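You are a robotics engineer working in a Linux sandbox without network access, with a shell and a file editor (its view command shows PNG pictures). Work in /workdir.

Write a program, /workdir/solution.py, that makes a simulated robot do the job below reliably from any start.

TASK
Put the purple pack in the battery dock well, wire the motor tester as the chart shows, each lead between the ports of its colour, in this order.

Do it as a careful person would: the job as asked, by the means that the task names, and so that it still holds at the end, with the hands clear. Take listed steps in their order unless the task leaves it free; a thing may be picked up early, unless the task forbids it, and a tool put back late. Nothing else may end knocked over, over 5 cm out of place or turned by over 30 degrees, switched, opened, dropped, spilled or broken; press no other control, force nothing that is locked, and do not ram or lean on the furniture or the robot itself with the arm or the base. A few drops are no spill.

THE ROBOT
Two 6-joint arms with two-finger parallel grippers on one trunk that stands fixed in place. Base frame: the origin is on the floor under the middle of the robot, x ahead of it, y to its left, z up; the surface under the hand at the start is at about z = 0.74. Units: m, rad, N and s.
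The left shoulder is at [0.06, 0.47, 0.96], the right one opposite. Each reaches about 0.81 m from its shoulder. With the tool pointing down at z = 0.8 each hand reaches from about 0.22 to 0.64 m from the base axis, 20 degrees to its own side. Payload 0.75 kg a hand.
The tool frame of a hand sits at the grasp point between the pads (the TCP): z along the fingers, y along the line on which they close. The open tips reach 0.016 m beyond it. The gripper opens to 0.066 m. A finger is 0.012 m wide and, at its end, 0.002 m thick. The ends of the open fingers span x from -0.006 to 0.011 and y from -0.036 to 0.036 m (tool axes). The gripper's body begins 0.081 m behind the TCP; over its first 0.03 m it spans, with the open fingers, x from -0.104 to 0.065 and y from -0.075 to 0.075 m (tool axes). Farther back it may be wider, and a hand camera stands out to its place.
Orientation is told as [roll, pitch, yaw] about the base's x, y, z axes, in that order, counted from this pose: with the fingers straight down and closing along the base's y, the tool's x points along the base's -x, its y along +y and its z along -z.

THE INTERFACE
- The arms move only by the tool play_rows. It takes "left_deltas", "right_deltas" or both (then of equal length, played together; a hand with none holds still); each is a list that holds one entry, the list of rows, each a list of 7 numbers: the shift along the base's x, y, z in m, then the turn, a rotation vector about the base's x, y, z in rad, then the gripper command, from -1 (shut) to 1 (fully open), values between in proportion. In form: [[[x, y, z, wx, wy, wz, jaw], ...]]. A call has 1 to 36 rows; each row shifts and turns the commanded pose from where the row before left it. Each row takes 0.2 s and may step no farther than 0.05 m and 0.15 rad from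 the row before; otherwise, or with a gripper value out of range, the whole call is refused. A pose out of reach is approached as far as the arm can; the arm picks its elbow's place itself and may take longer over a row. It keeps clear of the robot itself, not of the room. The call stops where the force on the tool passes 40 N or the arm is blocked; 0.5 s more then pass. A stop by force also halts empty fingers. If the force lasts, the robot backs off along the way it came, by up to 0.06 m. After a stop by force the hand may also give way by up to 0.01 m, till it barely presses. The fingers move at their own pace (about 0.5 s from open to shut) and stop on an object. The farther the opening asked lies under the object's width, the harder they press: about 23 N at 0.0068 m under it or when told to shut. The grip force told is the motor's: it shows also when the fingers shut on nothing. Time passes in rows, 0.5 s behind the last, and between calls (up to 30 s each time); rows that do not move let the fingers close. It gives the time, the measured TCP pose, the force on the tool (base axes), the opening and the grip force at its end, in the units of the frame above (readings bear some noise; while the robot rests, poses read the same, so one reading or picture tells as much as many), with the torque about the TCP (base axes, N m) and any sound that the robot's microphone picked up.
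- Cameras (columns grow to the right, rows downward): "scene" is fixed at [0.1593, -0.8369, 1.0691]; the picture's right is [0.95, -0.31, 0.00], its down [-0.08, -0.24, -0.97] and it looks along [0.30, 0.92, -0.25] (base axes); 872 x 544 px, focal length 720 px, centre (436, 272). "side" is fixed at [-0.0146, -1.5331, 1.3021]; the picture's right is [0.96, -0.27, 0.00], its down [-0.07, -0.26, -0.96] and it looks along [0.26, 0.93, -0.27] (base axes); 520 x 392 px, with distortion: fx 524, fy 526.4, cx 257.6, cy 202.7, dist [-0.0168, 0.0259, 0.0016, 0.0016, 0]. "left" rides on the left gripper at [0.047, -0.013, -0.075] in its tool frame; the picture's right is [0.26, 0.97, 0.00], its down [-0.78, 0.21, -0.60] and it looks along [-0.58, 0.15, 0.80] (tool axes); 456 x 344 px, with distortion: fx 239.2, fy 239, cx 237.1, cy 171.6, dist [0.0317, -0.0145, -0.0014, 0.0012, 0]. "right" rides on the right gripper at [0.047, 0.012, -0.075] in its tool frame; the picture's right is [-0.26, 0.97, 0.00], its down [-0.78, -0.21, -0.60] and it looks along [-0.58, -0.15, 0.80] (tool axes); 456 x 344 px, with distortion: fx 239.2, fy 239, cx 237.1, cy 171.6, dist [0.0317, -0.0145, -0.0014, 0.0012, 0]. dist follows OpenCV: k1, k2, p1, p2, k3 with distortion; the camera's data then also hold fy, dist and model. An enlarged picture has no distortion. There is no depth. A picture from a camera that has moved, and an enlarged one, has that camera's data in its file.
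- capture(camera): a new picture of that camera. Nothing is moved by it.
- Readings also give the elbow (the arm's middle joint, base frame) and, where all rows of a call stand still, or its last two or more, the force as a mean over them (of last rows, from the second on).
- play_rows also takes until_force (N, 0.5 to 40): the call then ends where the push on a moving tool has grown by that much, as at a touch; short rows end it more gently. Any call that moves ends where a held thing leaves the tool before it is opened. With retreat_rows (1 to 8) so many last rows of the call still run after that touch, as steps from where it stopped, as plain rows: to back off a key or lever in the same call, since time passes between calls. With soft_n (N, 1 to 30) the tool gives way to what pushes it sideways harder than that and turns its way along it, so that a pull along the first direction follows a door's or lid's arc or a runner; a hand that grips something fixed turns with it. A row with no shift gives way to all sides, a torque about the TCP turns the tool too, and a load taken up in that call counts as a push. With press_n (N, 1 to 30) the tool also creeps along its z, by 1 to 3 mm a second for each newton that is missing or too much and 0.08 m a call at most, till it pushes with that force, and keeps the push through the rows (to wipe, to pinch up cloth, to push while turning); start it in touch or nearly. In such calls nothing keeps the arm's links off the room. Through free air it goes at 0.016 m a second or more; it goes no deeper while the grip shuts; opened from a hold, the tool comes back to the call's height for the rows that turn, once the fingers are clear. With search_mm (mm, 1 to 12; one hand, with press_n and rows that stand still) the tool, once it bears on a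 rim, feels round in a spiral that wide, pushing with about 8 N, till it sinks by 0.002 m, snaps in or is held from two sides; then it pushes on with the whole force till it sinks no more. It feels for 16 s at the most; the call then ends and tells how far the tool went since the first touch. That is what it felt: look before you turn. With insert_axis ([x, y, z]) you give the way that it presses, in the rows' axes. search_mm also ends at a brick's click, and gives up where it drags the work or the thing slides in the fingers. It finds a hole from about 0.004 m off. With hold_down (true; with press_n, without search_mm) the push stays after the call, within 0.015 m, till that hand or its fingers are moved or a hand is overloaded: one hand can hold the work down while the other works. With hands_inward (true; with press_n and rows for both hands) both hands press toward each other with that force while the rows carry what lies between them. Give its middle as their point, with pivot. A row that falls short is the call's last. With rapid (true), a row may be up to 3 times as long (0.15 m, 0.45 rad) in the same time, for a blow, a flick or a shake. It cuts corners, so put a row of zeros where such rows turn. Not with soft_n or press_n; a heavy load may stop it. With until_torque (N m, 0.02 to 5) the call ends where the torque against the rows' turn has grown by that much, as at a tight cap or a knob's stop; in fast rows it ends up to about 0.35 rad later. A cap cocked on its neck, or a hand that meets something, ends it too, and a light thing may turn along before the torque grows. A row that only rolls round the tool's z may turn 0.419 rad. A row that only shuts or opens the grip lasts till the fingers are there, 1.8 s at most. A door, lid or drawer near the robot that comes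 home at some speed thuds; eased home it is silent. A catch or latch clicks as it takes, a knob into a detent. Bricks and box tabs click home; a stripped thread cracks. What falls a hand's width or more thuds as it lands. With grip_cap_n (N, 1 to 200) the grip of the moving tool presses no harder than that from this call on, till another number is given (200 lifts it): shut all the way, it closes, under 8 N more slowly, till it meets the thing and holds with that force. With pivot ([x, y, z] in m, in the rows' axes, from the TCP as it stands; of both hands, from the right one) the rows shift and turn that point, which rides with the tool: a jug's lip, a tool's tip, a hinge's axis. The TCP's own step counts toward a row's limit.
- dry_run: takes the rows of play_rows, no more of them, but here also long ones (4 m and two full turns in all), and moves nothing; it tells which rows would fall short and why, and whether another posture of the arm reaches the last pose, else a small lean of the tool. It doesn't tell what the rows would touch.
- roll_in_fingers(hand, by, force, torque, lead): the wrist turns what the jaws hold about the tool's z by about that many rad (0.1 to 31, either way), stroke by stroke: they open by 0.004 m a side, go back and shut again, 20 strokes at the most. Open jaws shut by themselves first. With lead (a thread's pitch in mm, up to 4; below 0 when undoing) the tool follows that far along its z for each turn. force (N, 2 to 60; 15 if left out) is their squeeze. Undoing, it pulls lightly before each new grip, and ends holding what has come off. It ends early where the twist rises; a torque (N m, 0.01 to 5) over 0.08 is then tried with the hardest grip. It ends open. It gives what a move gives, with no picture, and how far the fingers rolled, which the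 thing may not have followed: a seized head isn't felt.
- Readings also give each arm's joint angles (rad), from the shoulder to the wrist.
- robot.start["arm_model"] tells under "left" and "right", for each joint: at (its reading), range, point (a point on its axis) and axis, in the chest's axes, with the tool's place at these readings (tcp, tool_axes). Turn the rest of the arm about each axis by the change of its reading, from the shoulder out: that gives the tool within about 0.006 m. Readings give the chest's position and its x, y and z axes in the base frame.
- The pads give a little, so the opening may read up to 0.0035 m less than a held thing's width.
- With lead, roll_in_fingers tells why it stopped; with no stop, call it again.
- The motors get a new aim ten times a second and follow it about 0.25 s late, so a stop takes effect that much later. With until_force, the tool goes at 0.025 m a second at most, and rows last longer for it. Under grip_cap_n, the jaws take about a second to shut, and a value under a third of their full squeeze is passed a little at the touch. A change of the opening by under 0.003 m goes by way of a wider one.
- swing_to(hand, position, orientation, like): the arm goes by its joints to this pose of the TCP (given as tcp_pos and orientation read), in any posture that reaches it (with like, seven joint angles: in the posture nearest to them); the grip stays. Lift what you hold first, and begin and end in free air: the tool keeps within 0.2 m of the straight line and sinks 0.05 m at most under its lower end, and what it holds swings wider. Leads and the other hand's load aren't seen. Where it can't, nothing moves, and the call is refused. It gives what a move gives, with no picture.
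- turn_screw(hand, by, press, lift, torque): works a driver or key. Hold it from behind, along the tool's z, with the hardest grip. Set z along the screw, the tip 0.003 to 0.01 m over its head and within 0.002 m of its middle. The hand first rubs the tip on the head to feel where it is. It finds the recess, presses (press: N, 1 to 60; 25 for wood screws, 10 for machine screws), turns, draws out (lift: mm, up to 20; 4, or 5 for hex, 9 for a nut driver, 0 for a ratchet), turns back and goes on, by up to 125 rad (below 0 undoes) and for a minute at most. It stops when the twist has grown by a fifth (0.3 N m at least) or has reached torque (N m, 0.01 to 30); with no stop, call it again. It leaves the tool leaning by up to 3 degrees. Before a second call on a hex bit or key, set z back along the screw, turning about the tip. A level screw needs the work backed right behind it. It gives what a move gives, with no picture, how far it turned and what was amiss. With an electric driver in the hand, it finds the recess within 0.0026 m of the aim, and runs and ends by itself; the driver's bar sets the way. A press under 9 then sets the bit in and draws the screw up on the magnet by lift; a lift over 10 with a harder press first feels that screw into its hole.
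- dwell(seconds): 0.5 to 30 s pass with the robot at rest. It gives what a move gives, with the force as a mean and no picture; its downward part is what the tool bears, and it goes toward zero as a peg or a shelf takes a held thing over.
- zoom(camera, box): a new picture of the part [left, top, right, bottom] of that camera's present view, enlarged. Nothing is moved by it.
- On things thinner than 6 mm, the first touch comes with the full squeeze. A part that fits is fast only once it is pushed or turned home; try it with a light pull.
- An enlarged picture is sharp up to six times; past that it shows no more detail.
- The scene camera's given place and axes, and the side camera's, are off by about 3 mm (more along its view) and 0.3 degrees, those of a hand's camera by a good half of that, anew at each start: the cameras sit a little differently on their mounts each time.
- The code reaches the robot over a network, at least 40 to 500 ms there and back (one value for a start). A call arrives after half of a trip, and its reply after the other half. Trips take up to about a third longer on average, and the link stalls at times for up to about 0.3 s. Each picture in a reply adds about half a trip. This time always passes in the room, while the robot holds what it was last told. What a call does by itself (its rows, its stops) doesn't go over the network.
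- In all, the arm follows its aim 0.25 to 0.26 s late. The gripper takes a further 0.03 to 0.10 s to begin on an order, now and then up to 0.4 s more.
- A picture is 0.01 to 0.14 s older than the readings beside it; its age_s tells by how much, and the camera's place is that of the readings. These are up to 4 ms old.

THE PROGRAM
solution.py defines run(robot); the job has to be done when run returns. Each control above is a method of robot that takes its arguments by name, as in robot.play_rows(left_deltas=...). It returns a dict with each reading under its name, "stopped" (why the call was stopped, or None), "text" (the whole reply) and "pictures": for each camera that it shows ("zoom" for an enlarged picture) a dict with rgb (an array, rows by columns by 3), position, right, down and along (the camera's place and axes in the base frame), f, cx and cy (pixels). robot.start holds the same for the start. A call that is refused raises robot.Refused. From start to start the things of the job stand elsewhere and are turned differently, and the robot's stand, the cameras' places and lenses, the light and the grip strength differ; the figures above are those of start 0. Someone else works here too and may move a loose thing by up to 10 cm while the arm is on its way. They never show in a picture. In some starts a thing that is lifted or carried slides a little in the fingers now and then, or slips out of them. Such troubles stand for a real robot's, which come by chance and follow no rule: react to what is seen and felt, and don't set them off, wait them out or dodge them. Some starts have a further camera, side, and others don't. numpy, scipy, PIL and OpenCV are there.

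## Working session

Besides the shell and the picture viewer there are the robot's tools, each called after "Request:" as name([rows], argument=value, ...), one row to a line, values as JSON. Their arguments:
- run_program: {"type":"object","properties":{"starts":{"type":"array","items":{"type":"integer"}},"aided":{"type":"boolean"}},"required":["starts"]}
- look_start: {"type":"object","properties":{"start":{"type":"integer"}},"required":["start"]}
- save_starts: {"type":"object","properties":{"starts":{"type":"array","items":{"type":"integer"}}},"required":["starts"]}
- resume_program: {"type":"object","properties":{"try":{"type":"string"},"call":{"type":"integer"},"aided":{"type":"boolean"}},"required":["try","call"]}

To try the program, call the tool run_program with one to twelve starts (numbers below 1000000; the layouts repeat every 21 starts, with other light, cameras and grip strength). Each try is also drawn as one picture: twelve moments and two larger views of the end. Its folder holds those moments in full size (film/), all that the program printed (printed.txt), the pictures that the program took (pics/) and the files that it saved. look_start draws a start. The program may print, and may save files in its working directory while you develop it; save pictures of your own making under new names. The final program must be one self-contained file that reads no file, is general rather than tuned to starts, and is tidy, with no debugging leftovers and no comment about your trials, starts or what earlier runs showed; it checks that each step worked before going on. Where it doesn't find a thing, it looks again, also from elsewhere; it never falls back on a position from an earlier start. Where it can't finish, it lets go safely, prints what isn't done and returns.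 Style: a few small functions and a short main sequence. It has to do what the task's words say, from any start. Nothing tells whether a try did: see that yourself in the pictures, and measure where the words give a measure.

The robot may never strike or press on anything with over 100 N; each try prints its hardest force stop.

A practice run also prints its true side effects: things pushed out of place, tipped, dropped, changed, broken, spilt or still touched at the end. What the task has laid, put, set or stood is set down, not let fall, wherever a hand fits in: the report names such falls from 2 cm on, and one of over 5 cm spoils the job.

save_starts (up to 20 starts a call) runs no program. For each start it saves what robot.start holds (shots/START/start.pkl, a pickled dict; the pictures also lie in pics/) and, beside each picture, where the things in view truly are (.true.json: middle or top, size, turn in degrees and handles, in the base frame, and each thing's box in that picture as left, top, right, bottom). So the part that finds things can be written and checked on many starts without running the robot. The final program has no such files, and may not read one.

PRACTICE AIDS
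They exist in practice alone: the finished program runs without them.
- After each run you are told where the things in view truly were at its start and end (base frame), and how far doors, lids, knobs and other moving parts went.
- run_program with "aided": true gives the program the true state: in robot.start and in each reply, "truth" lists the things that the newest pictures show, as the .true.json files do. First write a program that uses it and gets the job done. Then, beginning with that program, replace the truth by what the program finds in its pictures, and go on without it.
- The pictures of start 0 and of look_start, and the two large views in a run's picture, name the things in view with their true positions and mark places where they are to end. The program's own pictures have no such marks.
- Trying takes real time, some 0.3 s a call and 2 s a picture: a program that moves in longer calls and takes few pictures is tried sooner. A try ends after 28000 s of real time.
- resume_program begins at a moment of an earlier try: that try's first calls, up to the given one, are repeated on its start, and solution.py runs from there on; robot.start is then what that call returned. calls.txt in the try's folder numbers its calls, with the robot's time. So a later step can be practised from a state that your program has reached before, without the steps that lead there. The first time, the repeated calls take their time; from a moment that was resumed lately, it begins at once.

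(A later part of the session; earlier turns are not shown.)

```bash
cd /workdir/src; cat h_leads.py
```

```text
# ---------------------------------------------------------------- finding a plug

MIDDLE = mm(-120, 170, 0)


def clutter(views, places):
    """How little of the bare mat the views show at these places, from 0 to 1."""
    seen = np.array([view.shows(places) for view in views])
    bare = np.array([sample(greenness(view.rgb), view.pixel(places)) for view in views])
    return 1 - ((bare * seen).sum(0) / (seen.sum(0) + 0.01)).mean()


def rate_plugs(bench, views, colour, wanted):
    """Cost, arm and plug for each loose plug that the views show; the wanted arm is preferred."""
    anchor, beside = bench.anchor(colour), mm(*itertools.product((-17, -13, -9, 9, 13, 17), (-6, 0, 6)))
    for plug in bench.loose_plugs(views, colour, *((MIDDLE, 0.5) if anchor is None else (anchor, 0.22)))[:4]:
        places = plug.p + beside @ [unit(np.cross(plug.axis, UP)), plug.axis]
        misses = sum(np.linalg.norm(plug.p - place) < 0.02 for place in bench.misses)
        cost = 4 * clutter(views, places) + 2 * misses + 12 * ramp(plug.score, 0.45, 0.2)
        for arm in bench.arms if plug.score > 0.22 else []:
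            yield cost + plan_grasp(bench, arm, plug).cost + 3.5 * (arm is not wanted), arm, plug


def look_around(bench, target, looks):
    """Views of the target by the arm that gets there best; a look is distance, heading and lean."""
    arm = min(bench.arms, key=lambda arm: arm.side * (target[1] - arm.errors[13]) + 0.08 * arm.parked)
    spin = len(bench.misses) and bench.rng.uniform(-20, 20)
    return [look_at(bench, arm, target, distance, heading * arm.side + spin, lean) for distance, heading, lean in looks]


def searches(bench, colour):
    """Ever wider sets of views in which a loose plug of the colour may show."""
    yield bench.overview if bench.hint is None else look_around(bench, bench.hint, [(0.15, 75, 0), (0.13, -10, 0)])
    anchor = bench.anchor(colour)
    if anchor is not None:
        yield look_around(bench, anchor * [1, 1, 0] - X * 0.05, [(0.26, -15, 0), (0.24, 70, 0), (0.19, 10, 35)])
    for arm in sorted(bench.arms, key=lambda arm: arm.parked):
        survey(bench, arm, vary=True)
        yield bench.overview


def choose_plug(bench, colour, wanted):
    """The arm and the loose plug that promise the best grasp, and the views that show it."""
    choices = [(np.inf,)]
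    for views in searches(bench, colour):
        choices += [(*choice, views) for choice in rate_plugs(bench, views, colour, wanted)]
        choice = min(choices, key=lambda choice: choice[0])
        if choice[0] < 10:
            break
    if choice[0] == np.inf:
        raise Setback("no plug within reach" if choices[1:] else "no plug in sight")
    return choice[1:]


def follow_plug(bench, views, plug, reach):
    """The plug found anew in close views."""
    found = bench.loose_plugs(views, plug.colour, plug.p, reach)
    plug = max(found, key=lambda other: other.score - 3 * np.linalg.norm(other.p - plug.p), default=None)
    if plug is None or plug.score < 0.28:
        raise Setback("the plug is not where it was")
    bench.hint = plug.p
    return plug


def fit_lying(views, plug):
    """The exact pose of a loose plug; a flat one may lie on any of its sides."""
    spread = np.r_[mm(1, 1, 1.5), 0.06, 0.06, 0.25 if plug.keyed else 0.01]
    rolls = np.arange(4 if plug.keyed else 1) * np.pi / 4
    return max((fit_plug(views, Plug(plug.colour, plug.p, plug.R @ rot_z(roll)), spread) for roll in rolls),
               key=lambda fit: fit.score)


# ---------------------------------------------------------------- handling a plug

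SLANTS = 37, 56


def heading_of(R):
    return np.degrees(np.arctan2(-R[0, 1], R[1, 1]))


def close_in(bench, arm, plug, views):
    """Brings the open fingers up to the plug with a look at each stage; gives its exact pose."""
    if views is bench.overview:
        heading = heading_of(needed(plan_grasp(bench, arm, plug), "to grasp from").R)
        views = [look_at(bench, arm, plug.p, 0.1, heading - 65 * np.sign(heading - 25 * arm.side), 0)]
        seen = follow_plug(bench, views, plug, 0.12)
        plug = plug if np.linalg.norm(views[0].pixel(seen.p) - views[0].pixel(plug.p)) < 8 else seen
    arm.opening = opening_for(plug)
    for distance, loyalty in ((0.055, 0), (0.02, 0.5)):
        grasp = needed(plan_grasp(bench, arm, plug, loyalty), "to grasp from")
        travel(bench, arm, grasp.p - grasp.R[:, 2] * distance, grasp.R, least=grasp.p[2] + 0.7 * distance)
        views = [*views[-2:], arm.look(close=distance < 0.03)]
        plug = fit_lying(views, follow_plug(bench, views, plug, 0.025))
    return plug


def grasp_plug(bench, arm, plug, views):
    """Picks the plug up, and measures how it sits in the fingers."""
    bench.hint = plug.p
    bench.misses.append(plug.p)
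    plug = close_in(bench, arm, plug, views)
    grasp = needed(plan_grasp(bench, arm, plug, 4), "to grasp from")
    arm.move(*[(grasp.p - grasp.R[:, 2] * distance, grasp.R) for distance in mm(13, 6)], speed=0.5)
    arm.settle(grasp.p - grasp.R[:, 2] * 4 * MM, grasp.R, tolerance=2 * MM, tries=2)
    arm.nudge(grasp.p, grasp.R, push=0)
    arm.settle(grasp.p, grasp.R, tolerance=1.3 * MM, tries=2, push=0)
    held = plug.within(*arm.pose(np.zeros(3)))
    arm.grip(0, grip_cap_n=200)
    if not 2 * held.size[0] - 3 * MM < arm.gap < 2 * held.size[1] + 0.2 * MM:
        raise Setback("the fingers have not shut on the plug alone")
    on_edge = arm.gap < 2 * held.size[1] - 4 * MM
    arm.held = Plug(plug.colour, held.p * [1, 0, 1], rot_y(np.radians(held.slant)) @ rot_z(on_edge * np.pi / 2))
    arm.move((arm.pose()[0] + UP * 0.035, arm.pose()[1]), speed=0.6)
    measure_held(arm)


def measure_held(arm, play=0.15):
    """Measures the plug's pose in the fingers from a close view; `play` is how far it may have turned in them."""
    if not -3 * MM < arm.gap - 2 * arm.held.size[1] < 0.2 * MM:
        raise Setback("the plug is not squarely between the fingers")
    view = arm.look(close=True)
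    view = view.within(*view.tool)
    view.free = np.ones_like(view.free)
    expected = Plug(arm.held.colour, arm.held.p * [1, 0, 1], rot_y(np.radians(arm.held.slant)))
    held = fit_plug([view], expected, np.r_[mm(2, 1, 3), 0.02, play, 0.04])
    if held.score < 0.25:
        raise Setback("the plug cannot be made out in the fingers")
    arm.held = held
    if not -6 * MM < (PAD - held.p) @ held.axis < 5 * MM:
        raise Setback("the plug is held too near its end")


def pivot(bench, arm):
    """Lowers the loosely held plug's tail onto a box's edge, which tips it toward the fingers' line."""
    pose = needed(plan_pivot(bench, arm, bench.anchor(arm.held.colour)), "to pivot in")
    edge = pose.p + pose.R @ (EDGE_AFTER + mm(0, 0, 5) - PAD), pose.R
    travel(bench, arm, *edge, at=EDGE_BEFORE, least=0.05)
    arm.look()
    arm.settle(*edge, EDGE_BEFORE - mm(0, 0, 4), tolerance=1.2 * MM)
    arm.grip(0, grip_cap_n=8)
    for share in np.linspace(0.3, 1, 7):
        arm.nudge(*edge, EDGE_BEFORE + (EDGE_AFTER - EDGE_BEFORE) * share, push=0)
    arm.grip(0, grip_cap_n=200)
    arm.move(*[(edge[0] + pose.R @ mm(x, 0, -z), pose.R) for x, z in ((8, 1), (20, 40))], at=EDGE_AFTER, speed=0.5)
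    turn = rot_y(np.radians(50 - arm.held.slant))
    arm.held = Plug(arm.held.colour, PAD + turn @ (arm.held.p - PAD), turn @ arm.held.R)
    measure_held(arm, 0.25)


def lay_down(bench, arm, places, azimuth):
    """Lays the held plug on the barest of the places, pointing about that way."""
    patch = mm(*itertools.product(range(-24, 25, 8), range(-30, 31, 10), [0]))
    spots = sorted(((6 * clutter(bench.overview, place + patch), place) for place in places), key=lambda spot: spot[0])
    pose = needed(plan_release(bench, arm, arm.held, spots[:3], azimuth), "to lay the plug down in")
    travel(bench, arm, pose.p + UP * 0.012, pose.R, least=0.07)
    arm.move((pose.p, pose.R), speed=0.3)
    arm.grip(opening_for(arm.held))
    arm.held, bench.hint = None, pose.p * [1, 1, 0]
    arm.back_off(0.05)


def lay_between_arms(bench, arm):
    places = [np.array([x, arm.side * y, TABLE]) + arm.errors[12:] for x in (0.3, 0.33, 0.36, 0.39) for y in (0.02, 0.07)]
    lay_down(bench, arm, np.array(places) * [1, 1, 0], arm.side * np.pi / 2)


def lay_before(bench, arm, anchor):
    azimuths = np.pi + np.array([-0.4, -0.2, 0, 0.2, 0.4])
    lay_down(bench, arm, anchor * [1, 1, 0] + 0.15 * direction(azimuths, 0 * azimuths), np.pi)


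def let_go(bench):
    """After a setback: lays a held plug down, and opens the fingers."""
    for arm in bench.arms:
        try:
            if arm.held and arm.gap > 5 * MM:
                anchor = bench.anchor(arm.held.colour)
                arm.move((arm.pose()[0] + UP * 0.025, arm.pose()[1]), speed=0.4)
                lay_between_arms(bench, arm) if anchor is None else lay_before(bench, arm, anchor)
        except Setback as setback:
            print("letting go:", setback)
        if arm.opening == 0:
            arm.grip(0.024, grip_cap_n=200)
        arm.held = None


# ---------------------------------------------------------------- plugging in

def trail_lead(bench, arm, port):
    """Lifts the lead clear of the others and lays its far plug down before the port, off to the arm's side."""
    landing = np.array([-0.165, port.p[1] - 0.075 * arm.side, 0])
    hang, R = landing + mm(-10, 48 * arm.side, 205), tool(-80 * arm.side, 0)
    travel(bench, arm, hang + UP * 0.02, R, least=0.225)
    halfway = landing + unit((port.p - landing) * [1, 1, 0]) * 0.075 + UP * 0.115
    arm.move((hang, R), (halfway, tool(-50 * arm.side, 20)), speed=0.5)
    bench.hint = landing + unit((port.p - landing) * [1, 1, 0]) * max(port.p[0], 0)


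def find_hole(arm, port, heading):
    """Dips the pin into the port; after a miss it tries the places around."""
    tip, R = arm.held.tip, upright(arm.held, heading)
    for shift in mm((0, 0), (1.4, 0), (-1.4, 0), (0, 1.4), (0, -1.4), (2.8, 0), (-2.8, 0)):
        p = port.p + rot_z(np.radians(heading)) @ np.r_[shift, 0]
        arm.descend(p + UP * 1.5 * MM, R, tip)
        arm.shift(p - UP * 3 * MM, tip)
        for push in (1.5, 4):
            arm.nudge(np.r_[arm.pose(tip)[0][:2], p[2] - 4.5 * MM], arm.pose()[1], tip, push)
            if arm.pose(tip)[0][2] < p[2] - 2.8 * MM:
                return
        arm.nudge(*arm.pose(), push=0)
    raise Setback("the pin does not find the port")


def press_home(arm, port, heading):
    """Pushes harder step by step till the plug snaps in."""
    tip, R, force = arm.held.tip, upright(arm.held, heading), 2
    for _ in range(24):
        before = arm.pose(tip)[0][2]
        arm.nudge(np.r_[port.p[:2], before - 2.5 * MM], R, tip, force)
        sunk = before - arm.pose(tip)[0][2]
        if "snap" in arm.sounds or force > 21:
            break
        force = force + 2.5 if sunk < MM else max(force - 2, 1) if sunk > 3.5 * MM else force
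    arm.nudge(np.r_[port.p[:2], arm.pose(tip)[0][2] - MM], R, tip, force)
    arm.nudge(*arm.pose(), push=0)


def is_seated(view, port):
    plug = fit_plug([view], port.seat, np.r_[mm(0.4, 0.4, 3), 0.02, 0.02, 0.03])
    return plug.score > 0.25 and abs(plug.p[2] - port.seat.p[2]) < 1.6 * MM


def insert(bench, arm, port):
    heading = heading_of(needed(plan_insertion(bench, arm, port, arm.held), "to plug in from").R)
    travel(bench, arm, port.p + UP * 0.022, upright(arm.held, heading), at=arm.held.tip, least=0.056)
    arm.look()
    measure_held(arm)
    arm.move((port.p + UP * 11 * MM, upright(arm.held, heading)), at=arm.held.tip, speed=0.4)
    measure_held(arm, 0.05)
    arm.sounds = []
    find_hole(arm, port, heading)
    press_home(arm, port, heading)
    arm.grip(2 * arm.held.size[1] + 7 * MM)
    arm.held = None
    arm.back_off(0.045)
    port.filled = is_seated(arm.look(close=True), port) or arm.sounds[-1:] == ["snap"]
    if not port.filled:
        bench.hint = port.p
        raise Setback("the plug is not right home")


# ---------------------------------------------------------------- wiring

def plug_in(bench, arm, port):
    """Brings a loose plug of the port's colour into it; one that only the other arm reaches is passed over."""
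    for _ in range(4):
        taker, plug, views = choose_plug(bench, port.colour, arm)
        grasp_plug(bench, taker, plug, views)
        if taker is arm:
            break
        lay_between_arms(bench, taker)
    for _ in range(2):
        if arm.held and arm.held.slant > SLANTS[1]:
            pivot(bench, arm)
    if not (arm.held and SLANTS[0] < arm.held.slant < SLANTS[1] + 2):
        raise Setback("the plug sits askew in the fingers")
    if bench.anchor(port.colour) is None:
        trail_lead(bench, arm, port)
    insert(bench, arm, port)
    bench.misses = []


def wire(bench, colour):
    ports, bench.hint, bench.misses = bench.leads[colour], None, []
    arm = min(bench.arms, key=lambda arm: sum(plan_insertion(bench, arm, port).cost for port in ports))
    ports.sort(key=lambda port: arm.side * port.p[1])
    for _ in range(SETBACKS):
        try:
            for port in ports:
                if not port.filled:
                    plug_in(bench, arm, port)
            return True
        except Setback as setback:
            print(f"{colour} lead, {port.name} port:", setback)
            let_go(bench)
    return False


SETBACKS = 4


def start_up(robot):
    origin, _ = find_bench(robot.start["pictures"]["scene"])
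    return Bench([Arm(robot, name, origin) for name in ("left", "right")])


def run(robot):
    bench = start_up(robot)
    if dock_pack(bench):
        survey(bench, bench.arms[0], vary=False)
        for colour in bench.leads:
            wire(bench, colour)
    for arm in bench.arms:
        park(bench, arm)
```

```bash
cd /workdir/src; cat c_plug.py; cat z_dev.py x4.py see.py
```

```text
# ---------------------------------------------------------------- seeing plugs

HUES = dict(orange=-45, yellow=-83, blue=128, red=-4, purple=53)
FRONT, REAR, TAIL = 14 * MM, -10 * MM, -19 * MM


def rings(power, *sections):
    """The vertices of a convex part, from its sections (z, half thickness, half width) in mm."""
    a = np.arange(24) * np.pi / 12
    x, y = (np.sign(c) * np.abs(c)**power for c in (np.cos(a), np.sin(a)))
    return np.concatenate([np.c_[x * s[1], y * s[-1], np.full(24, s[0])] for s in sections]) * MM


RELIEF = rings(1, (-10, 3.75), (-19, 2.35))
ROUND = rings(1, (14, 5.3), (13.4, 5.9), (-9.1, 5.9), (-10, 5))
FLAT = rings(0.27, (14, 4.4, 7.6), (13.6, 4.8, 8), (-9.1, 4.8, 8), (-10, 3.9, 7.1))
JACK = ROUND, RELIEF, rings(1, (14, 1.75), (25.9, 1.75), (27.9, 0.7))
BARREL = ROUND, RELIEF, rings(1, (14, 2.75), (21.8, 2.75), (23, 1.5))
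USB = FLAT, RELIEF, rings(0.15, (14, 2.25, 6), (21.5, 2.25, 6), (23, 1, 5))
SHAPES = dict(white=USB, orange=JACK, yellow=JACK, blue=JACK, red=BARREL, black=BARREL)


@dataclass
class Plug:
    """A plug's pose: p lies on its axis in the body, z points to the pin, y along the body's width."""
    colour: str
    p: np.ndarray
    R: np.ndarray
    score: float = 0

    @property
    def axis(self):
        return self.R[:, 2]

    @property
    def keyed(self):
        return SHAPES[self.colour] is USB

    @property
    def size(self):
        """The body's half thickness and half width, and how far the pin's tip is from p."""
        body, _, pin = SHAPES[self.colour]
        return body[:, 0].max(), body[:, 1].max(), pin[:, 2].max()

    @property
    def tip(self):
        return self.p + self.axis * self.size[2]

    def within(self, p, R):
        return Plug(self.colour, R.T @ (self.p - p), R.T @ self.R, self.score)

    @property
    def slant(self):
        """For a plug told in a tool's frame: the degrees between its axis and the fingers."""
        return np.degrees(np.arctan2(self.axis[0], self.axis[2]))


def tints(view):
    """Saturation, hue and brightness of each pixel, with the mat as the white balance."""
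    log = np.log(view.rgb.astype(np.float32) + 10)
    mat = log[(greenness(view.rgb) > 0.7) & (view.free > 0)]
    log -= np.median(mat, 0) if len(mat) > 500 else np.log([132, 164, 130])
    chroma = (log[..., 0] - log[..., 1] - 0.26) + 1j * (log[..., 2] - log[..., 1] - 0.14)
    return np.abs(chroma), np.angle(chroma, deg=True), log.mean(2)


def likeness(view, colour):
    saturation, hue, light = tints(view)
    if colour == "white":
        return ramp(saturation, 0.2, 0.1) * ramp(light, -0.5, 0.5)
    if colour == "black":
        return ramp(saturation, 0.45, 0.3) * ramp(light, -0.35, -0.95)
    least = 0.3 if colour in ("orange", "blue") else 0.2
    return ramp(saturation, least, least + 0.2) * ramp(np.abs(hue - HUES[colour]), 24, 14)


def corners(box):
    return np.array(list(itertools.product(box[0:2], box[2:4], box[4:6])))


def colour_map(view, colour, lookalikes):
    """Two layers: how like the colour each pixel is, and whether the pixel counts."""
    rays = view.ray(np.dstack(np.indices(view.free.shape)[::-1]))
    below = view.p[:2] - rays[..., :2] * view.p[2] / np.minimum(rays[..., 2:], -1e-3)
    counts = view.free * ((below > WORKTOP[0::2]) & (below < WORKTOP[1::2])).all(2)
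    for points in lookalikes:
        if ((points - view.p) @ view.R[:, 2]).min() > 0.01:
            cv2.fillConvexPoly(counts, cv2.convexHull(np.int32(view.pixel(points))), 0)
    like = np.float32(likeness(view, colour) * counts)
    if colour == "black":
        highlight = np.ones((int(5 * MM * view.f / view.p[2]) | 1,) * 2)
        like = cv2.morphologyEx(like, cv2.MORPH_CLOSE, highlight)
    return np.dstack([like * counts, counts]).astype(np.float32)


def template(colour):
    """Groups of points (along, sideways): the body and the tail, then four that lie outside the plug."""
    wide = SHAPES[colour] is USB
    side = 10.5 if wide else 8.5
    groups = [itertools.product((-8, -3, 2, 7, 12), (-3.8, 0, 3.8)), [(z, 0) for z in (-13, -16, -20, -24)],
              [(z, side) for z in (-7, -1, 5, 11)], [(z, -side) for z in (-7, -1, 5, 11)],
              [(-15, -6.5), (-15, 6.5), (-22, -5.5), (-22, 5.5)], [(26 if wide else 17.5, y) for y in (-4.5, -3, 3, 4.5)]]
    groups = [list(group) for group in groups]
    return np.concatenate(groups) * MM, np.repeat(np.eye(6), [len(group) for group in groups], 0)


def direction(azimuth, dip):
    return np.stack([np.cos(azimuth) * np.cos(dip), np.sin(azimuth) * np.cos(dip), -np.sin(dip)], -1)


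def ground(points, solids):
    """The height of what lies under each point."""
    x, y = points[..., :1], points[..., 1:2]
    inside = (x > solids[:, 0]) & (x < solids[:, 1]) & (y > solids[:, 2]) & (y < solids[:, 3])
    return (inside * solids[:, 5]).max(-1)


def template_score(guesses, colour, views, maps, solids):
    """Rates guesses (x, y, z, azimuth, dip) by their colours in the views that show them, and by how they rest."""
    points, groups = template(colour)
    flat = guesses.reshape(-1, 5)
    p, axis = flat[:, :3], direction(flat[:, 3], flat[:, 4])
    total, seen = np.zeros(len(p)), np.full(len(p), 0.2 * np.sqrt(len(views)))
    for view, layers in zip(views, maps):
        i = np.flatnonzero(view.shows(p))
        side = unit(np.cross(axis[i], p[i] - view.p))
        places = p[i, None] + axis[i, None] * points[:, :1] + side[:, None] * points[:, 1:]
        values = sample(layers, view.pixel(places), cv2.BORDER_CONSTANT)
        sums, counts = values[..., 0] @ groups, values[..., 1] @ groups
        mean = (sums + 0.1) / (counts + 0.3)
        fit = 0.75 * mean[:, 0] + 0.25 * mean[:, 1] - 0.35 * mean[:, 2:].max(1) - 0.65 * mean[:, 2:].mean(1)
        weight = (counts[:, 0] / groups[:, 0].sum())**3 * ~hidden(p[i], view.p, solids)
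        total[i] += (fit - 0.25) * weight
        seen[i] += weight
    ends = p[:, None] + axis[:, None] * [[REAR], [FRONT], [22 * MM]]
    air = (ends[..., 2] - ground(ends, solids) - mm(5, 5, 1)).min(1)
    total -= 0.08 * ramp(air, 0, 0.03) + ramp(air, -0.001, -0.008) + 0.06 * np.abs(flat[:, 4])
    return (total / seen).reshape(guesses.shape[:-1])


def blobs(view, layers, count=7):
    """Rays to the patches that are as thick as a plug's body."""
    radius = 4 * MM * view.f / view.p[2]
    core, halo = (cv2.GaussianBlur(layers[..., 0], (0, 0), radius * k) for k in (0.7, 2.5))
    strength = core - 0.8 * halo
    peaks = np.argwhere((strength > 0.1) & (strength == cv2.dilate(strength, np.ones((int(4 * radius) | 1,) * 2))))
    return view.ray(peaks[np.argsort(-strength[tuple(peaks.T)])[:count], ::-1].astype(float))


def find_plugs(views, colour, solids, lookalikes, region):
    """The plugs of this colour that the views show within the region (least and greatest x and y)."""
    maps, rng = [colour_map(view, colour, lookalikes) for view in views], np.random.default_rng(0)
    poses = np.array(list(itertools.product(mm(5.5, 13, 21, 30, 40), np.arange(20) * np.pi / 10, (0, 0.4, 0.8, 1.2))))
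    seeds = []

    def score(guesses):
        return template_score(guesses, colour, views, maps, solids)

    for view, layers in zip(views, maps):
        for ray in blobs(view, layers):
            p = view.p + ray * (poses[:, :1] - view.p[2]) / min(ray[2], -1e-3)
            guesses = np.c_[p, poses[:, 1:]][((p[:, :2] > region[0::2]) & (p[:, :2] < region[1::2])).all(1)]
            if len(guesses):
                seeds += list(guesses[np.argsort(-score(guesses))[:3]])
    if not seeds:
        return []
    guesses = np.array(seeds)
    for k in range(8):
        guesses, scores = climb(guesses, score, np.array([0.003, 0.003, 0.003, 0.2, 0.15]) * 0.78**k, rng)
        guesses, scores = guesses[np.argsort(-scores)], np.sort(scores)[::-1]
        rivals = np.tril(np.linalg.norm(guesses[:, None, :3] - guesses[:, :3], axis=2) < 0.02, -1).sum(1)
        keep = np.flatnonzero(rivals < (6 if k < 7 else 1))[:36]
        guesses, scores = guesses[keep], scores[keep]
    return [Plug(colour, guess[:3], frame(direction(*guess[3:]), rot_z(guess[3])[:, 1]), value)
            for guess, value in zip(guesses, scores) if value > 0.12]


def outline(view, plug, spacing=1.2 * MM):
    """Points on the plug's silhouette, their outward normals in the picture, and their weights."""
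    parts = [plug.p + vertices @ plug.R.T for vertices in SHAPES[plug.colour]]
    hulls = [part[cv2.convexHull(np.float32(view.pixel(part)), returnPoints=False)[:, 0]] for part in parts]
    polygons = [view.pixel(hull) for hull in hulls]
    sides = [np.roll(polygon, -1, 0) - polygon for polygon in polygons]
    normals = [unit(side)[:, ::-1] * [1, -1] for side in sides]
    pitch, found = spacing * view.f / np.linalg.norm(plug.p - view.p), []
    for k, hull in enumerate(hulls):
        run = np.r_[0, np.cumsum(np.linalg.norm(sides[k], axis=1))]
        where = np.interp(np.arange(pitch / 2, run[-1], pitch), run, np.arange(len(run)))
        i = where.astype(int) % len(hull)
        points = hull[i] + (np.roll(hull, -1, 0) - hull)[i] * (where % 1)[:, None]
        keep = np.ones(len(points), bool)
        for other in {0, 1, 2} - {k}:
            outside = ((view.pixel(points)[:, None] - polygons[other]) * normals[other]).sum(2).max(1)
            keep &= outside > pitch / 4
        found.append(np.c_[points, normals[k][i], np.full(len(i), 0.5 if k == 2 else 1)][keep])
    found = np.concatenate(found)
    return found[:, :3], found[:, 3:5], found[:, 5]


def contrast(view, pixels, normals, reach):
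    """How clear a colour step there is along each normal, and its raw strength."""
    at = across(view.smooth, pixels, normals, reach)
    step, level = at(1) - at(-1), (at(1) + at(-1)) / 2 + 25
    relative = step / level
    clear = np.linalg.norm(relative - 0.6 * relative.mean(2, keepdims=True), axis=2)
    return np.tanh(clear / 0.1), np.linalg.norm(step - 0.6 * step.mean(2, keepdims=True), axis=2)


def polish_plug(plug, views, prior, spread):
    """Fits the silhouette to the edges; `spread` is the prior's, in the plug's own axes."""
    axes = np.kron(np.eye(2), prior.R)
    information = axes @ np.diag(1 / np.square(spread)) @ axes.T
    for reach in (6, 4, 3, 3):
        rows, possible = [], 0
        for view in views:
            points, normals, weights = outline(view, plug)
            offsets, clear = nearest_peaks(*contrast(view, view.pixel(points), normals, reach))
            g, weights = view.gradient(points, normals), weights * view.shows(points)
            rows.append(np.c_[g, np.cross(points - plug.p, g), offsets, clear * weights])
            possible += weights.sum()
        rows, error = np.concatenate(rows), difference((plug.p, plug.R), (prior.p, prior.R))
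        step, w, _ = robust_step(rows[:, :6], rows[:, 6], rows[:, 7], error, information, reach)
        plug = Plug(plug.colour, plug.p + step[:3], rot(step[3:]) @ plug.R)
    plug.score = (w.sum() - error @ information @ error / 2) / (possible + 10)
    return plug


def edge_field(view):
    """How clearly each pixel lies on an edge, as a vector at twice the angle of the edge's normal."""
    steps = [cv2.Sobel(view.log, cv2.CV_32F, *order, ksize=1) for order in ((1, 0), (0, 1))]
    dx, dy = (step - 0.6 * step.mean(2, keepdims=True) for step in steps)
    energy = (dx * dx + dy * dy).sum(2) + 0.06**2
    return np.dstack([(dx * dx - dy * dy).sum(2), 2 * (dx * dy).sum(2)]) * (view.free / energy)[..., None]


def fit_plug(views, expected, spread):
    """The best outline fit near the expected pose; `spread` is its uncertainty in the plug's own axes."""
    rng, fields = np.random.default_rng(0), [edge_field(view) for view in views]
    outlines = [outline(view, expected) for view in views]

    def poses(guesses):
        steps = guesses.reshape(-1, 6) * spread
        return expected.p + steps[:, :3] @ expected.R.T, expected.R @ rot(steps[:, 3:])

    def score(guesses, blur):
        (p, R), total = poses(guesses), 0
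        for view, edges, (points, normals, weights) in zip(views, fields, outlines):
            places = p[:, None] + (points - expected.p) @ expected.R @ R.transpose(0, 2, 1)
            soft = cv2.GaussianBlur(edges, (0, 0), max(blur * view.f / np.linalg.norm(expected.p - view.p), 0.5))
            wanted = np.c_[normals[:, 0]**2 - normals[:, 1]**2, 2 * normals[:, 0] * normals[:, 1]]
            total += np.maximum((sample(soft, view.pixel(places)) * wanted).sum(2), 0) @ weights
        return total.reshape(guesses.shape[:-1]) - (guesses**2).sum(-1) / 4

    guesses = rng.normal(size=(4000, 6))
    guesses = guesses[np.argsort(-score(guesses, 0.4 * MM))[:30]]
    for k in range(7):
        guesses, scores = climb(guesses, lambda g: score(g, 0.35 * MM * 0.8**k), 0.3 * 0.72**k, rng)
    starts = [Plug(expected.colour, p, R) for p, R in zip(*poses(guesses[np.argsort(-scores)[:6]]))]
    return max((polish_plug(start, views, expected, spread) for start in starts), key=lambda fit: fit.score)


# ---------------------------------------------------------------- seeing the pack

def pack_model():
    """The top of the pack; x points to its PLUS end and z = 0 is its underside."""
    rows = rectangle(0, 0, 25, 10.2, 21.3, "white", "purple", (6, 16))
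    for beside in ("mat", "shade"):
        rows += rectangle(0, 0, 25, 48, 23.5, "purple", beside, (20, 10), 3)
    for colour, side in (("red", 1), ("black", -1)):
        rows += rectangle(19.5 * side, 0, 25, 5.5, 14, colour, "purple", (4, 12)) + hole(35 * side, 0, 25, 3.05)
    return np.array(rows)


PACK = pack_model()
PACK_PATCHES = dict(purple=((-44, -29, 29, 44), (-19, -9, 9, 19)), white=((-7, 7), (-19, -9, 9, 19)),
                    red=((16, 23), (-12, -4, 4, 12)), black=((-16, -23), (-12, -4, 4, 12)))


def fit_pack(view, pose, spread):
    """Score and pose of the pack, searched near the given pose; `spread` is in the pack's axes."""
    local, lever = view.within(*pose), np.diag(spread)
    lever[:3, 3:] = np.cross(lever[3:, 3:], local.p).T
    score, eye, axes, _ = locate(local, PACK, [], lever @ lever.T)
    R = view.R @ axes.T
    return score, (view.p - R @ eye, R)


def find_pack(view):
    """Score and pose of the pack that lies label up anywhere in the view."""
    rng = np.random.default_rng(0)
    maps = {colour: cv2.GaussianBlur(likeness(view, colour) * view.free, (0, 0), 1.2) for colour in PACK_PATCHES}
    rays = view.ray(rng.permutation(np.argwhere(maps["purple"] > 0.7))[:200, ::-1].astype(float))
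    if len(rays) < 100:
        return 0, None

    def score(guesses):
        total = 0
        for colour, (xs, ys) in PACK_PATCHES.items():
            spots = np.add.outer(mm(*xs), 1j * mm(*ys)).ravel() * np.exp(1j * guesses[..., 2:])
            points = np.stack([spots.real + guesses[..., :1], spots.imag + guesses[..., 1:2], 0 * spots.real + 0.025], -1)
            total += sample(maps[colour], view.pixel(points), cv2.BORDER_CONSTANT).mean(-1)
        return total

    centres = view.p + rays * (0.025 - view.p[2]) / np.minimum(rays[:, 2:], -1e-3)
    guesses = np.array([(*centre[:2], yaw) for centre in centres for yaw in np.arange(24) * np.pi / 12])
    guesses = guesses[np.argsort(-score(guesses))[:30]]
    for k in range(6):
        guesses, scores = climb(guesses, score, np.array([0.004, 0.004, 0.12]) * 0.7**k, rng)
    x, y, yaw = guesses[scores.argmax()]
    return fit_pack(view, (np.array([x, y, 0]), rot_z(yaw)), np.r_[mm(4, 4, 4), 0.06, 0.06, 0.08])




# ======== development only
import pickle, time, os, glob, traceback
np.set_printoptions(precision=4, suppress=True, linewidth=190, legacy='1.25')
def log(*a): open('log.txt', 'a').write('%d t=%.0f ' % (REC.n, REC.t) + ' '.join(map(str, a)) + '\n')
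def r1(v): return '[' + ' '.join('%.1f' % x for x in np.asarray(v) * 1e3) + ']'
class Recorder:
    def __init__(s, robot):
        global REC; REC = s
        s.robot, s.start, s.Refused, s.n, s.pics, s.t = robot, robot.start, robot.Refused, 0, 0, robot.start.get('t', 0)
        s.truth = robot.start.get('truth'); s.f = open('rec.pkl', 'wb'); s.origin = None; s.scene_pic = robot.start.get('pictures', {}).get('scene')
        for t in s.truth or []:
            if 'dock' in t['name']: s.origin = np.r_[t['top'][:2], .74]
    def keep(s, **kw): pickle.dump(dict(n=s.n, pic=s.pics, truth=s.truth, origin=s.origin, **kw), s.f); s.f.flush()
    def __getattr__(s, name):
        def call(**kw):
            r = getattr(s.robot, name)(**kw); s.n += 1; s.t = r.get('t', s.t); s.truth = r.get('truth', s.truth); s.pics += len(r.get('pictures', {}))
            ex = {k: v for k, v in r.items() if k in ('heard', 'stopped') and v}
            if ex: log('   !', ex)
            s.keep(kind='call', name=name, kw=kw, r={k: v for k, v in r.items() if k not in ('pictures', 'text', 'truth')})
            return r
        return call
def slim(v): return {k: x for k, x in v.__dict__.items() if k not in ('rgb', 'log', 'free', 'smooth')} | dict(mask=cv2.imencode('.png', np.uint8(v.free * 255))[1])
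def fat(d):
    v = View.__new__(View); v.__dict__.update(d); v.rgb = cv2.imdecode(d['png'], 1); v.smooth = cv2.GaussianBlur(v.rgb.astype(np.float32), (0, 0), 0.8)
    v.log = np.log(v.smooth + 25); v.free = cv2.imdecode(d['mask'], 0).astype(np.float32) / 255; return v
def hl(R):
    e = Rotation.from_matrix(R @ FINGERS_DOWN).as_euler('xyz', degrees=True); return '%d/%d/%d' % (round(e[2]), round(-e[1]), round(e[0]))
def trace(name, after=None, before=None, owner=None):
    f = getattr(owner, name) if owner else globals()[name]
    def g(*a, **kw):
        if before: before(*a, **kw)
        r = f(*a, **kw)
        if after:
            try: after(r, *a, **kw)
            except Exception: log(traceback.format_exc())
        return r
    setattr(owner, name, g) if owner else globals().__setitem__(name, g)
S = {}
def true_near(colour, p):
    out = []
    for t in REC.truth or []:
        if t['name'] == colour + ' plug' and REC.origin is not None:
            y, k = np.radians([t['yaw'], t['tilt']]); d = np.array([-np.sin(y) * np.sin(k), np.cos(y) * np.sin(k), -np.cos(k)])
            out.append((np.array(t['centre']) - REC.origin + d * (.019 - t['size'][2] / 2), d))
    return min(out, key=lambda t: np.linalg.norm(t[0] - p), default=None)
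def ps(p):
    s = '%s az%.0f dip%.0f s%.2f' % (r1(p.p), np.degrees(np.arctan2(p.axis[1], p.axis[0])), -np.degrees(np.arcsin(p.axis[2])), p.score)
    if p.keyed: s += ' roll%.0f' % np.degrees(np.arcsin(p.R[2, 1]))
    t = true_near(p.colour, p.p)
    return s + (' err %s %.0fd' % (r1(p.p - t[0]), np.degrees(np.arccos(min(t[1] @ p.axis, 1)))) if t and np.linalg.norm(t[0] - p.p) < .04 else '')
def after_look(v, s, *a, **kw):
    v.pic = REC.pics; v.gap = s.gap; REC.keep(kind='view', view=slim(v))
    log('    look', s.name, 'pic', v.pic, v.located and '%.0f' % S['score'], 'corr', r1(s.pose()[0] - S['before']), 'at', r1(s.pose()[0]), hl(s.pose()[1]), 'gap %.1f' % (s.gap * 1e3))
trace('look', after_look, lambda s, *a, **kw: S.update(before=s.pose()[0]), Arm)
trace('locate', lambda r, *a, **kw: S.update(score=r[0]))
def after_fit(r, views, *a):
    REC.keep(kind='fit', plug=(r.colour, r.p, r.R, r.score), pics=[v.pic for v in views], local=abs(views[0].p[2] + .075) < .012); S['fit'] = r
trace('fit_plug', after_fit)
def after_held(h, arm, *a):
    h = arm.held; p, R = arm.pose(np.zeros(3)); t = true_near(h.colour, p); s = ''
    if t: s = 'tip err %s true slant %.0f' % (r1(p + R @ h.tip - t[0] - t[1] * h.size[2]), np.degrees(np.arctan2(t[1] @ R[:, 0], t[1] @ R[:, 2])))
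    log('  held', r1(h.p), 'slant %.0f yaw %.1f s%.2f' % (h.slant, np.degrees(h.axis[1]), h.score), s)
trace('measure_held', after_held)
trace('loose_plugs', lambda r, *a: (log('  found', ' | '.join(ps(p) for p in r[:3])), REC.keep(kind='found', plugs=[(p.colour, p.p, p.R, p.score) for p in r[:3]], pics=[v.pic for v in a[1]])), owner=Bench)
trace('choose_plug', lambda r, *a: log(' chosen', r[0].name, r1(r[1].p)))
trace('fit_lying', lambda r, *a: log('  fit', ps(r)))
trace('plan_grasp', lambda r, b, arm, plug, *a: log('  grasp plan', arm.name, '%.1f' % r.cost, r.cost < 99 and (r1(r.p) + ' ' + hl(r.R) + ' slant %.0f' % plug.within(r.p, r.R).slant)))
trace('grip', lambda r, arm, o, **kw: log('   grip %.0f gap %.1f' % (o * 1e3, arm.gap * 1e3), r1(arm.pose()[0])), owner=Arm)
trace('shift', lambda r, s, p, at: log('      shift to', r1(p), 'off', r1(s.pose(at)[0] - p)), owner=Arm)
trace('find_hole', lambda r, arm, port, *a: log('  IN HOLE', r1(arm.pose(arm.held.tip)[0] - port.p)))
trace('press_home', lambda r, arm, port, *a: log('  HOME', r1(arm.pose(arm.held.tip)[0] - port.p + UP * (arm.held.size[2] - FRONT))))
for name in ('plan_pivot', 'plan_release'): trace(name, lambda r, *a, name=name: log(' ', name, '%.1f' % r.cost, r.cost < 99 and (r1(r.p) + ' ' + hl(r.R))))
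trace('plan_pack', lambda r, *a: log(' plan_pack %.1f' % r[0], r[1] and hl(r[1][1]), r1(r[3][0])))
def after_pack(r, *a):
    s = ''
    for t in REC.truth or []:
        if 'pack' in t['name'] and r[1]: s = 'err %s yaw %s tilt %s' % (r1(r[1][0] + r[1][1] @ mm(0, 0, 12.5) - t['centre'] + REC.origin), t['yaw'] + 90, t['tilt'])
    log('  pack %.0f' % r[0], r1(r[1][0]), np.degrees(rotvec(r[1][1])).round(1), s)
trace('fit_pack', after_pack)
trace('is_seated', lambda r, v, port: log('  seated', r, r1(S['fit'].p - port.seat.p), ps(S['fit'])))
def after_follow(r, s, path, at=PAD, push=None):
    REC.keep(kind='follow', hand=s.name, path=path, q=s.q, command=s.command, load=s.load, trail=s.trail, push=push, err=s.pose(at)[0] - s.pose(at, path[-1])[0])
trace('follow', after_follow, owner=Arm)
def after_nudge(r, s, p, R, at=PAD, push=None):
    log('      nudge' if push is None else '      push %.1f' % push, 'to', r1(p), 'off', r1(s.pose(at)[0] - p), *(() if push is None else ('F', s.reply[s.name + '_contact_force'], 'gap %.1f' % (s.gap * 1e3))))
trace('nudge', after_nudge, owner=Arm)
def snapshot(bench, *a):
    d = dict(bench.__dict__); d.pop('held', None); d['overview'] = [slim(v) | dict(png=cv2.imencode('.png', v.rgb)[1]) for v in bench.overview]
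    d['arms'] = [{k: v for k, v in a.__dict__.items() if k != 'robot'} | dict(held=None, reply={k: v for k, v in a.reply.items() if k != 'pictures'}) for a in bench.arms]
    d['leads'] = {c: [p.__dict__ for p in ports] for c, ports in bench.leads.items()}; d['origin'] = REC.origin; d['scene_pic'] = REC.scene_pic
    pickle.dump(d, open('snap_%d.pkl' % REC.n, 'wb'))
def restore(robot, run, n):
    d = pickle.load(open(glob.glob('/workdir/runs/%s/snap_%d.pkl' % (run.replace('_', '_start'), n))[0], 'rb')); b = Bench([]); REC.n = n; REC.origin = d.pop('origin'); REC.scene_pic = d.pop('scene_pic')
    b.__dict__.update(d); b.overview = [fat(v) for v in d['overview']]; b.leads = {c: [Port(**p) for p in ports] for c, ports in d['leads'].items()}; b.arms = []
    for s in d['arms']: a = Arm.__new__(Arm); a.__dict__.update(s); a.robot = robot; b.arms.append(a)
    return b
trace('plug_in', before=lambda b, arm, port, *a: (snapshot(b), log('== PLUG', port.colour, port.name, arm.name, 'cpu %.0f' % time.process_time())))
trace('move_pack', before=lambda b, *a: (snapshot(b), log('== PACK')))
def setback_init(s, *a): Exception.__init__(s, *a); log('** SETBACK', *a)
Setback.__init__ = setback_init
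def scene(centre, size):
    v = View(REC.scene_pic); u = v.pixel(centre + REC.origin); h = size * v.f / np.linalg.norm(centre + REC.origin - v.p)
    REC.zoom(camera='scene', box=[float(x) for x in np.clip(np.r_[u - [1.5 * h, h], u + [1.5 * h, h]], 0, [872, 544] * 2)]); log('    scene pic', REC.pics)
trace('start_up', lambda b, *a: REC.origin is None and setattr(REC, 'origin', -b.arms[0].errors[12:]))
_run = run
def run(robot):
    _run(Recorder(robot))
SETBACKS = 3
trace('trail_lead', lambda r, b, arm, port: scene(port.p + mm(-90, 0, 50), .13))
trace('insert', lambda r, b, arm, port: scene(port.p + mm(-70, 0, 30), .12))
def run(robot):
    robot = Recorder(robot); bench = start_up(robot)
    if dock_pack(bench):
        survey(bench, bench.arms[0], vary=False)
        for c in ('white', 'orange'): wire(bench, c)
"""see.py run pics [cols] [scale]: pictures with the last fit (yellow), finds (magenta) and bench model (cyan)"""
from tools import *
d=sys.argv[1]; pics=[]
for t in sys.argv[2].split(','):
    a=t.split('-'); pics+=range(int(a[0]),int(a[-1])+1)
cols=int(sys.argv[3]) if len(sys.argv)>3 else 4; k=float(sys.argv[4]) if len(sys.argv)>4 else 1
R=records(d); files=picfiles(d); V={r['pic']:r['view'] for r in R if r['kind']=='view'}; ims=[]
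for n in pics:
    if n not in V:
        im=cv2.imread(files[n-1]); im=cv2.resize(im,(int(456*k),int(456*k*im.shape[0]/im.shape[1]))); cv2.putText(im,str(n),(3,14),0,.5,(0,255,255),1); ims.append(im); continue
    v=mkview(V[n],files); im=cv2.resize(show(v,gamma=.85),None,fx=k,fy=k,interpolation=cv2.INTER_CUBIC if k>1 else cv2.INTER_AREA)
    m=BENCH[(BENCH[:,2]>.03)]; m=m[v.shows(m[:,:3])]
    for u in v.pixel(m[:,:3]): cv2.circle(im,tuple(int(round(x)) for x in (u+.5)*k-.5),0,(255,255,0),-1)
    for r in R:
        if r['kind']=='found' and r['pics'][-1]==n or r['kind']=='found' and len(r['pics'])==2 and n in r['pics']:
            for p in r['plugs'][:1]: draw(im,v,Plug(*p),(255,0,255),k)
        if r['kind']=='fit' and r['pics'][-1]==n: draw(im,v.within(*v.tool) if r['local'] else v,Plug(*r['plug']),k=k)
    ims.append(im)
mont(ims,'/workdir/v/a.png',cols)
```

```bash
cd /workdir; ls runs/018_start1 runs/018_start1/film; ls runs/018_start1/pics | grep -c png; ls runs/018_start1/pics | grep scene | head -30; grep "==\|SETBACK\|HOLE\|HOME\|seated\|!" runs/018_start1/log.txt | head -70
```

```text
runs/018_start1:
calls.txt
film
film.png
log.txt
pics
printed.txt
rec.pkl
snap_107.pkl
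snap_143.pkl
snap_15.pkl
snap_176.pkl
snap_210.pkl
snap_252.pkl
snap_54.pkl
solution.py

runs/018_start1/film:
00_0s.png
01_27s.png
02_44s.png
03_70s.png
04_98s.png
05_131s.png
06_162s.png
07_210s.png
08_267s.png
09_345s.png
10_406s.png
11_491s.png
104
000_scene.json
000_scene.png
15 t=24 == PACK
54 t=77 == PLUG white motor left cpu 9
97 t=137   IN HOLE [0.1 -0.0 -3.8]
101 t=140    ! {'heard': 'snap'}
103 t=142   HOME [0.0 0.4 0.6]
106 t=145   seated True [0.0 0.8 -0.3] [48.0 282.8 47.7] az-71 dip89 s0.29 roll-1 err [-0.1 -0.2 -1.3] 2d
107 t=145 == PLUG white tester left cpu 27
143 t=228 ** SETBACK the plug is not where it was
143 t=228 == PLUG white tester left cpu 44
176 t=296 ** SETBACK no plug within reach
176 t=296 == PLUG white tester left cpu 60
210 t=368 ** SETBACK no plug within reach
210 t=368 == PLUG orange motor left cpu 75
239 t=427   IN HOLE [-0.2 0.5 -4.3]
246 t=433    ! {'heard': 'snap'}
248 t=434   HOME [-0.6 0.0 0.2]
251 t=437   seated True [0.0 0.6 0.5] [16.0 282.6 48.5] az-69 dip90 s0.62 err [-0.0 0.6 0.0] 1d
252 t=437 == PLUG orange tester left cpu 85
291 t=481   IN HOLE [-0.2 0.3 -4.3]
297 t=486    ! {'heard': 'snap'}
299 t=487   HOME [-0.3 -0.1 0.4]
302 t=490   seated True [-0.1 0.6 0.2] [15.9 212.6 48.2] az-82 dip89 s0.59 err [-0.1 0.7 -0.3] 2d
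```

```bash
cd /workdir/src; grep -n "scene pic\|look left\|found\|plan_\|chosen" ../runs/018_start1/log.txt | sed -n 1,60p | cut -c1-220; python3 see.py 018_1 19-34 4
```

```text
13:15 t=24  plan_pack 0.4 0/8/0 [0.0 0.0 4.0]
38:44 t=57     look left pic 12 229 corr [-0.5 1.5 2.2] at [-83.1 257.1 220.6] -13/2/1 gap 66.2
39:46 t=60     look left pic 13 112 corr [-1.9 -0.3 -1.3] at [-120.3 241.5 78.2] 5/41/0 gap 66.2
40:48 t=64     look left pic 14 288 corr [-0.5 -0.5 -0.3] at [-184.8 122.3 190.4] -40/0/0 gap 66.2
41:50 t=67     look left pic 15 353 corr [0.1 0.1 0.1] at [-170.0 244.5 200.2] -90/-10/0 gap 66.2
42:52 t=70     look left pic 16 366 corr [0.8 -0.1 0.8] at [-168.5 423.3 211.0] -90/-10/0 gap 66.2
43:54 t=77     look left pic 17 159 corr [0.9 -0.4 -0.3] at [-135.3 420.2 182.7] 60/-20/0 gap 66.2
45:54 t=77   found [-247.8 148.0 5.5] az113 dip1 s0.47 roll0 err [0.5 -2.2 1.5] 1d | [-160.7 -53.3 6.9] az-67 dip-1 s0.46 roll-0 err [-0.9 1.8 2.9] 1d | [-69.4 81.8 7.4] az-87 dip-1 s0.21 roll0
50:54 t=77  chosen left [-247.8 148.0 5.5]
52:56 t=84     look left pic 18 223 corr [0.1 1.0 -0.5] at [-258.2 149.5 105.7] -2/0/0 gap 66.2
53:56 t=84   found [-251.7 150.1 12.0] az117 dip-6 s0.56 roll-0 err [-3.5 -0.1 8.0] 7d | [-232.8 107.6 17.9] az-43 dip50 s0.15 roll0 | [-241.1 111.9 38.3] az-18 dip65 s0.12 roll-0
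55:58 t=88     look left pic 19 104 corr [0.1 0.1 -0.1] at [-247.0 150.8 59.7] -67/1/0 gap 25.9
56:58 t=88   found [-247.8 149.8 5.2] az111 dip-2 s0.61 roll0 err [0.4 -0.4 1.2] 3d | [-261.4 148.3 48.2] az108 dip15 s0.47 roll0
59:60 t=92     look left pic 20 13 corr [-0.6 -0.0 -0.2] at [-251.6 148.2 28.7] -67/-2/4 gap 25.9
60:60 t=92   found [-247.6 149.9 5.2] az112 dip-3 s0.61 roll0 err [0.7 -0.3 1.2] 3d
67:67 t=103     look left pic 21 13 corr [0.5 -0.0 -0.0] at [-247.1 150.2 44.1] -66/-3/3 gap 15.1
69:67 t=103   plan_pivot 0.0 [-75.4 160.0 29.0] 0/5/0
70:69 t=107     look left pic 22 69 corr [0.0 0.3 0.4] at [-79.9 160.3 52.7] 0/5/0 gap 15.0
82:82 t=119     look left pic 23 33 corr [0.2 -0.2 0.0] at [-96.3 160.8 61.6] 0/5/0 gap 14.8
84:85 t=127     scene pic 24
85:87 t=129     look left pic 25 24 corr [0.1 0.7 -0.5] at [47.9 282.0 76.8] 2/51/0 gap 14.8
86:88 t=129     look left pic 26 14 corr [0.1 -0.3 0.5] at [47.9 281.7 77.3] 2/51/0 gap 14.8
88:90 t=131     look left pic 27 15 corr [0.1 -0.2 0.7] at [48.2 280.3 67.8] 1/50/-1 gap 14.8
106:106 t=145     look left pic 28 31 corr [-0.1 -0.0 -0.2] at [15.0 282.8 75.7] 4/49/-3 gap 23.1
108:107 t=145     scene pic 29
110:109 t=151     look left pic 30 264 corr [0.3 0.2 0.2] at [-124.4 354.3 150.4] -75/0/0 gap 65.8
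111:111 t=155     look left pic 31 179 corr [-0.2 -0.5 -0.1] at [-133.1 338.1 129.2] 10/0/0 gap 65.8
112:111 t=155   found [113.8 442.4 11.7] az56 dip21 s0.33 roll-0 | [-72.9 273.2 18.6] az-71 dip37 s0.30 roll-0 | [47.4 416.1 14.1] az1 dip13 s0.25 roll0
121:113 t=158     look left pic 32 169 corr [-0.2 -0.0 -0.3] at [-45.6 340.2 251.1] 15/0/-15 gap 65.8
122:115 t=162     look left pic 33 210 corr [-0.1 0.2 0.2] at [-68.6 283.2 232.3] -70/0/15 gap 65.8
123:117 t=166     look left pic 34 147 corr [0.1 0.2 -0.1] at [-124.7 304.2 145.6] -10/35/0 gap 65.8
124:117 t=166   found [-42.0 343.0 22.8] az152 dip60 s0.23 roll0 err [-4.1 -0.6 12.4] 109d | [110.7 427.5 24.0] az86 dip-13 s0.19 roll0 | [-66.6 340.7 34.6] az55 dip52 s0.17 roll0 err [-28.8 -2.9 24.2] 71d
127:119 t=171     look left pic 35 219 corr [-0.0 -0.1 -0.2] at [-63.3 237.6 230.6] -43/3/0 gap 65.8
128:121 t=175     look left pic 36 86 corr [0.2 1.0 0.1] at [-112.0 226.1 80.7] -28/45/15 gap 65.8
129:123 t=179     look left pic 37 243 corr [-0.2 -0.6 -0.2] at [-205.0 86.0 195.7] -73/4/15 gap 65.8
130:125 t=183     look left pic 38 308 corr [0.1 -0.5 0.4] at [-146.2 217.9 215.7] -123/-6/0 gap 65.8
131:127 t=185     look left pic 39 273 corr [0.1 0.0 -0.1] at [-145.1 397.2 226.3] -123/-6/0 gap 65.8
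132:129 t=190     look left pic 40 212 corr [-0.0 -0.4 0.3] at [-101.9 357.1 201.2] 27/-16/0 gap 65.8
133:129 t=190   found [-69.0 221.8 7.2] az87 dip-0 s0.26 roll0 | [105.5 276.9 16.3] az-29 dip42 s0.21 roll0 | [116.3 430.2 12.9] az99 dip-20 s0.19 roll0
141:140 t=214   found [-69.0 223.1 7.6] az87 dip-1 s0.26 roll-0 | [-69.3 83.1 5.6] az-89 dip-0 s0.19 roll0 | [-69.4 274.3 7.2] az-89 dip-1 s0.18 roll-0
144:140 t=214  chosen left [47.4 416.1 14.1]
146:143 t=228     look left pic 46 66 corr [-0.5 0.5 0.1] at [58.3 427.1 66.1] -179/13/12 gap 25.7
147:143 t=228   found [38.6 413.9 30.2] az-1 dip-11 s0.20 roll0 | [56.7 415.7 11.0] az-3 dip-12 s0.19 roll0
150:145 t=233     look left pic 47 171 corr [0.3 -0.3 0.3] at [49.7 431.7 163.4] -94/0/0 gap 65.9
151:147 t=236     look left pic 48 67 corr [0.0 -0.2 -0.0] at [35.1 418.0 144.1] -9/0/0 gap 65.9
152:147 t=236   found [49.0 137.1 40.4] az-82 dip3 s0.31 roll0 | [7.9 414.2 46.1] az10 dip1 s0.19 roll-0 | [-24.8 422.0 25.2] az-59 dip76 s0.16 roll0
155:149 t=239     look left pic 49 180 corr [0.2 0.1 -0.2] at [-28.6 348.9 250.6] 0/0/-15 gap 65.9
156:151 t=244     look left pic 50 256 corr [-0.1 0.4 -0.4] at [-65.9 300.8 231.4] -85/0/15 gap 65.9
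157:153 t=248     look left pic 51 124 corr [-0.2 0.5 -0.4] at [-131.5 288.8 140.3] -25/35/15 gap 65.9
158:153 t=248   found [-69.0 80.4 11.6] az-85 dip9 s0.22 roll-0 | [-40.0 343.2 22.7] az159 dip55 s0.20 roll0 err [-2.1 -0.4 12.3] 115d | [-69.0 229.2 9.6] az89 dip-12 s0.19 roll0
159:155 t=252     look left pic 52 217 corr [0.4 0.1 0.3] at [-96.5 279.4 218.8] -18/8/0 gap 65.9
160:157 t=256     look left pic 53 82 corr [-0.0 0.3 -0.1] at [-120.5 268.3 68.0] -4/50/1 gap 65.9
161:159 t=261     look left pic 54 272 corr [-0.0 0.3 -0.5] at [-186.7 156.4 191.3] -48/8/0 gap 65.9
162:161 t=264     look left pic 55 320 corr [-0.1 -0.4 0.5] at [-154.1 286.0 206.1] -98/-2/0 gap 65.9
163:163 t=267     look left pic 56 368 corr [0.1 -0.3 0.1] at [-153.8 464.7 215.7] -98/-2/0 gap 65.9
164:165 t=272     look left pic 57 177 corr [0.4 -0.7 0.0] at [-132.4 407.5 194.3] 51/-12/0 gap 65.9
165:165 t=272   found [-69.2 76.8 5.8] az-83 dip8 s0.20 roll0 | [-69.6 222.6 6.4] az89 dip-1 s0.19 roll0 | [112.4 431.2 14.1] az92 dip-2 s0.18 roll0
171:176 t=296   found [-69.9 82.8 7.5] az-89 dip0 s0.26 roll0 | [-69.6 223.1 6.8] az89 dip-1 s0.19 roll0 | [99.8 331.9 33.9] az80 dip9 s0.17 roll0
176:179 t=308     look left pic 63 158 corr [-0.3 0.9 -0.2] at [45.9 432.0 165.2] -89/0/0 gap 65.9
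177:181 t=312     look left pic 64 69 corr [0.2 -0.2 -0.1] at [36.1 417.1 142.6] -5/0/0 gap 65.9
```

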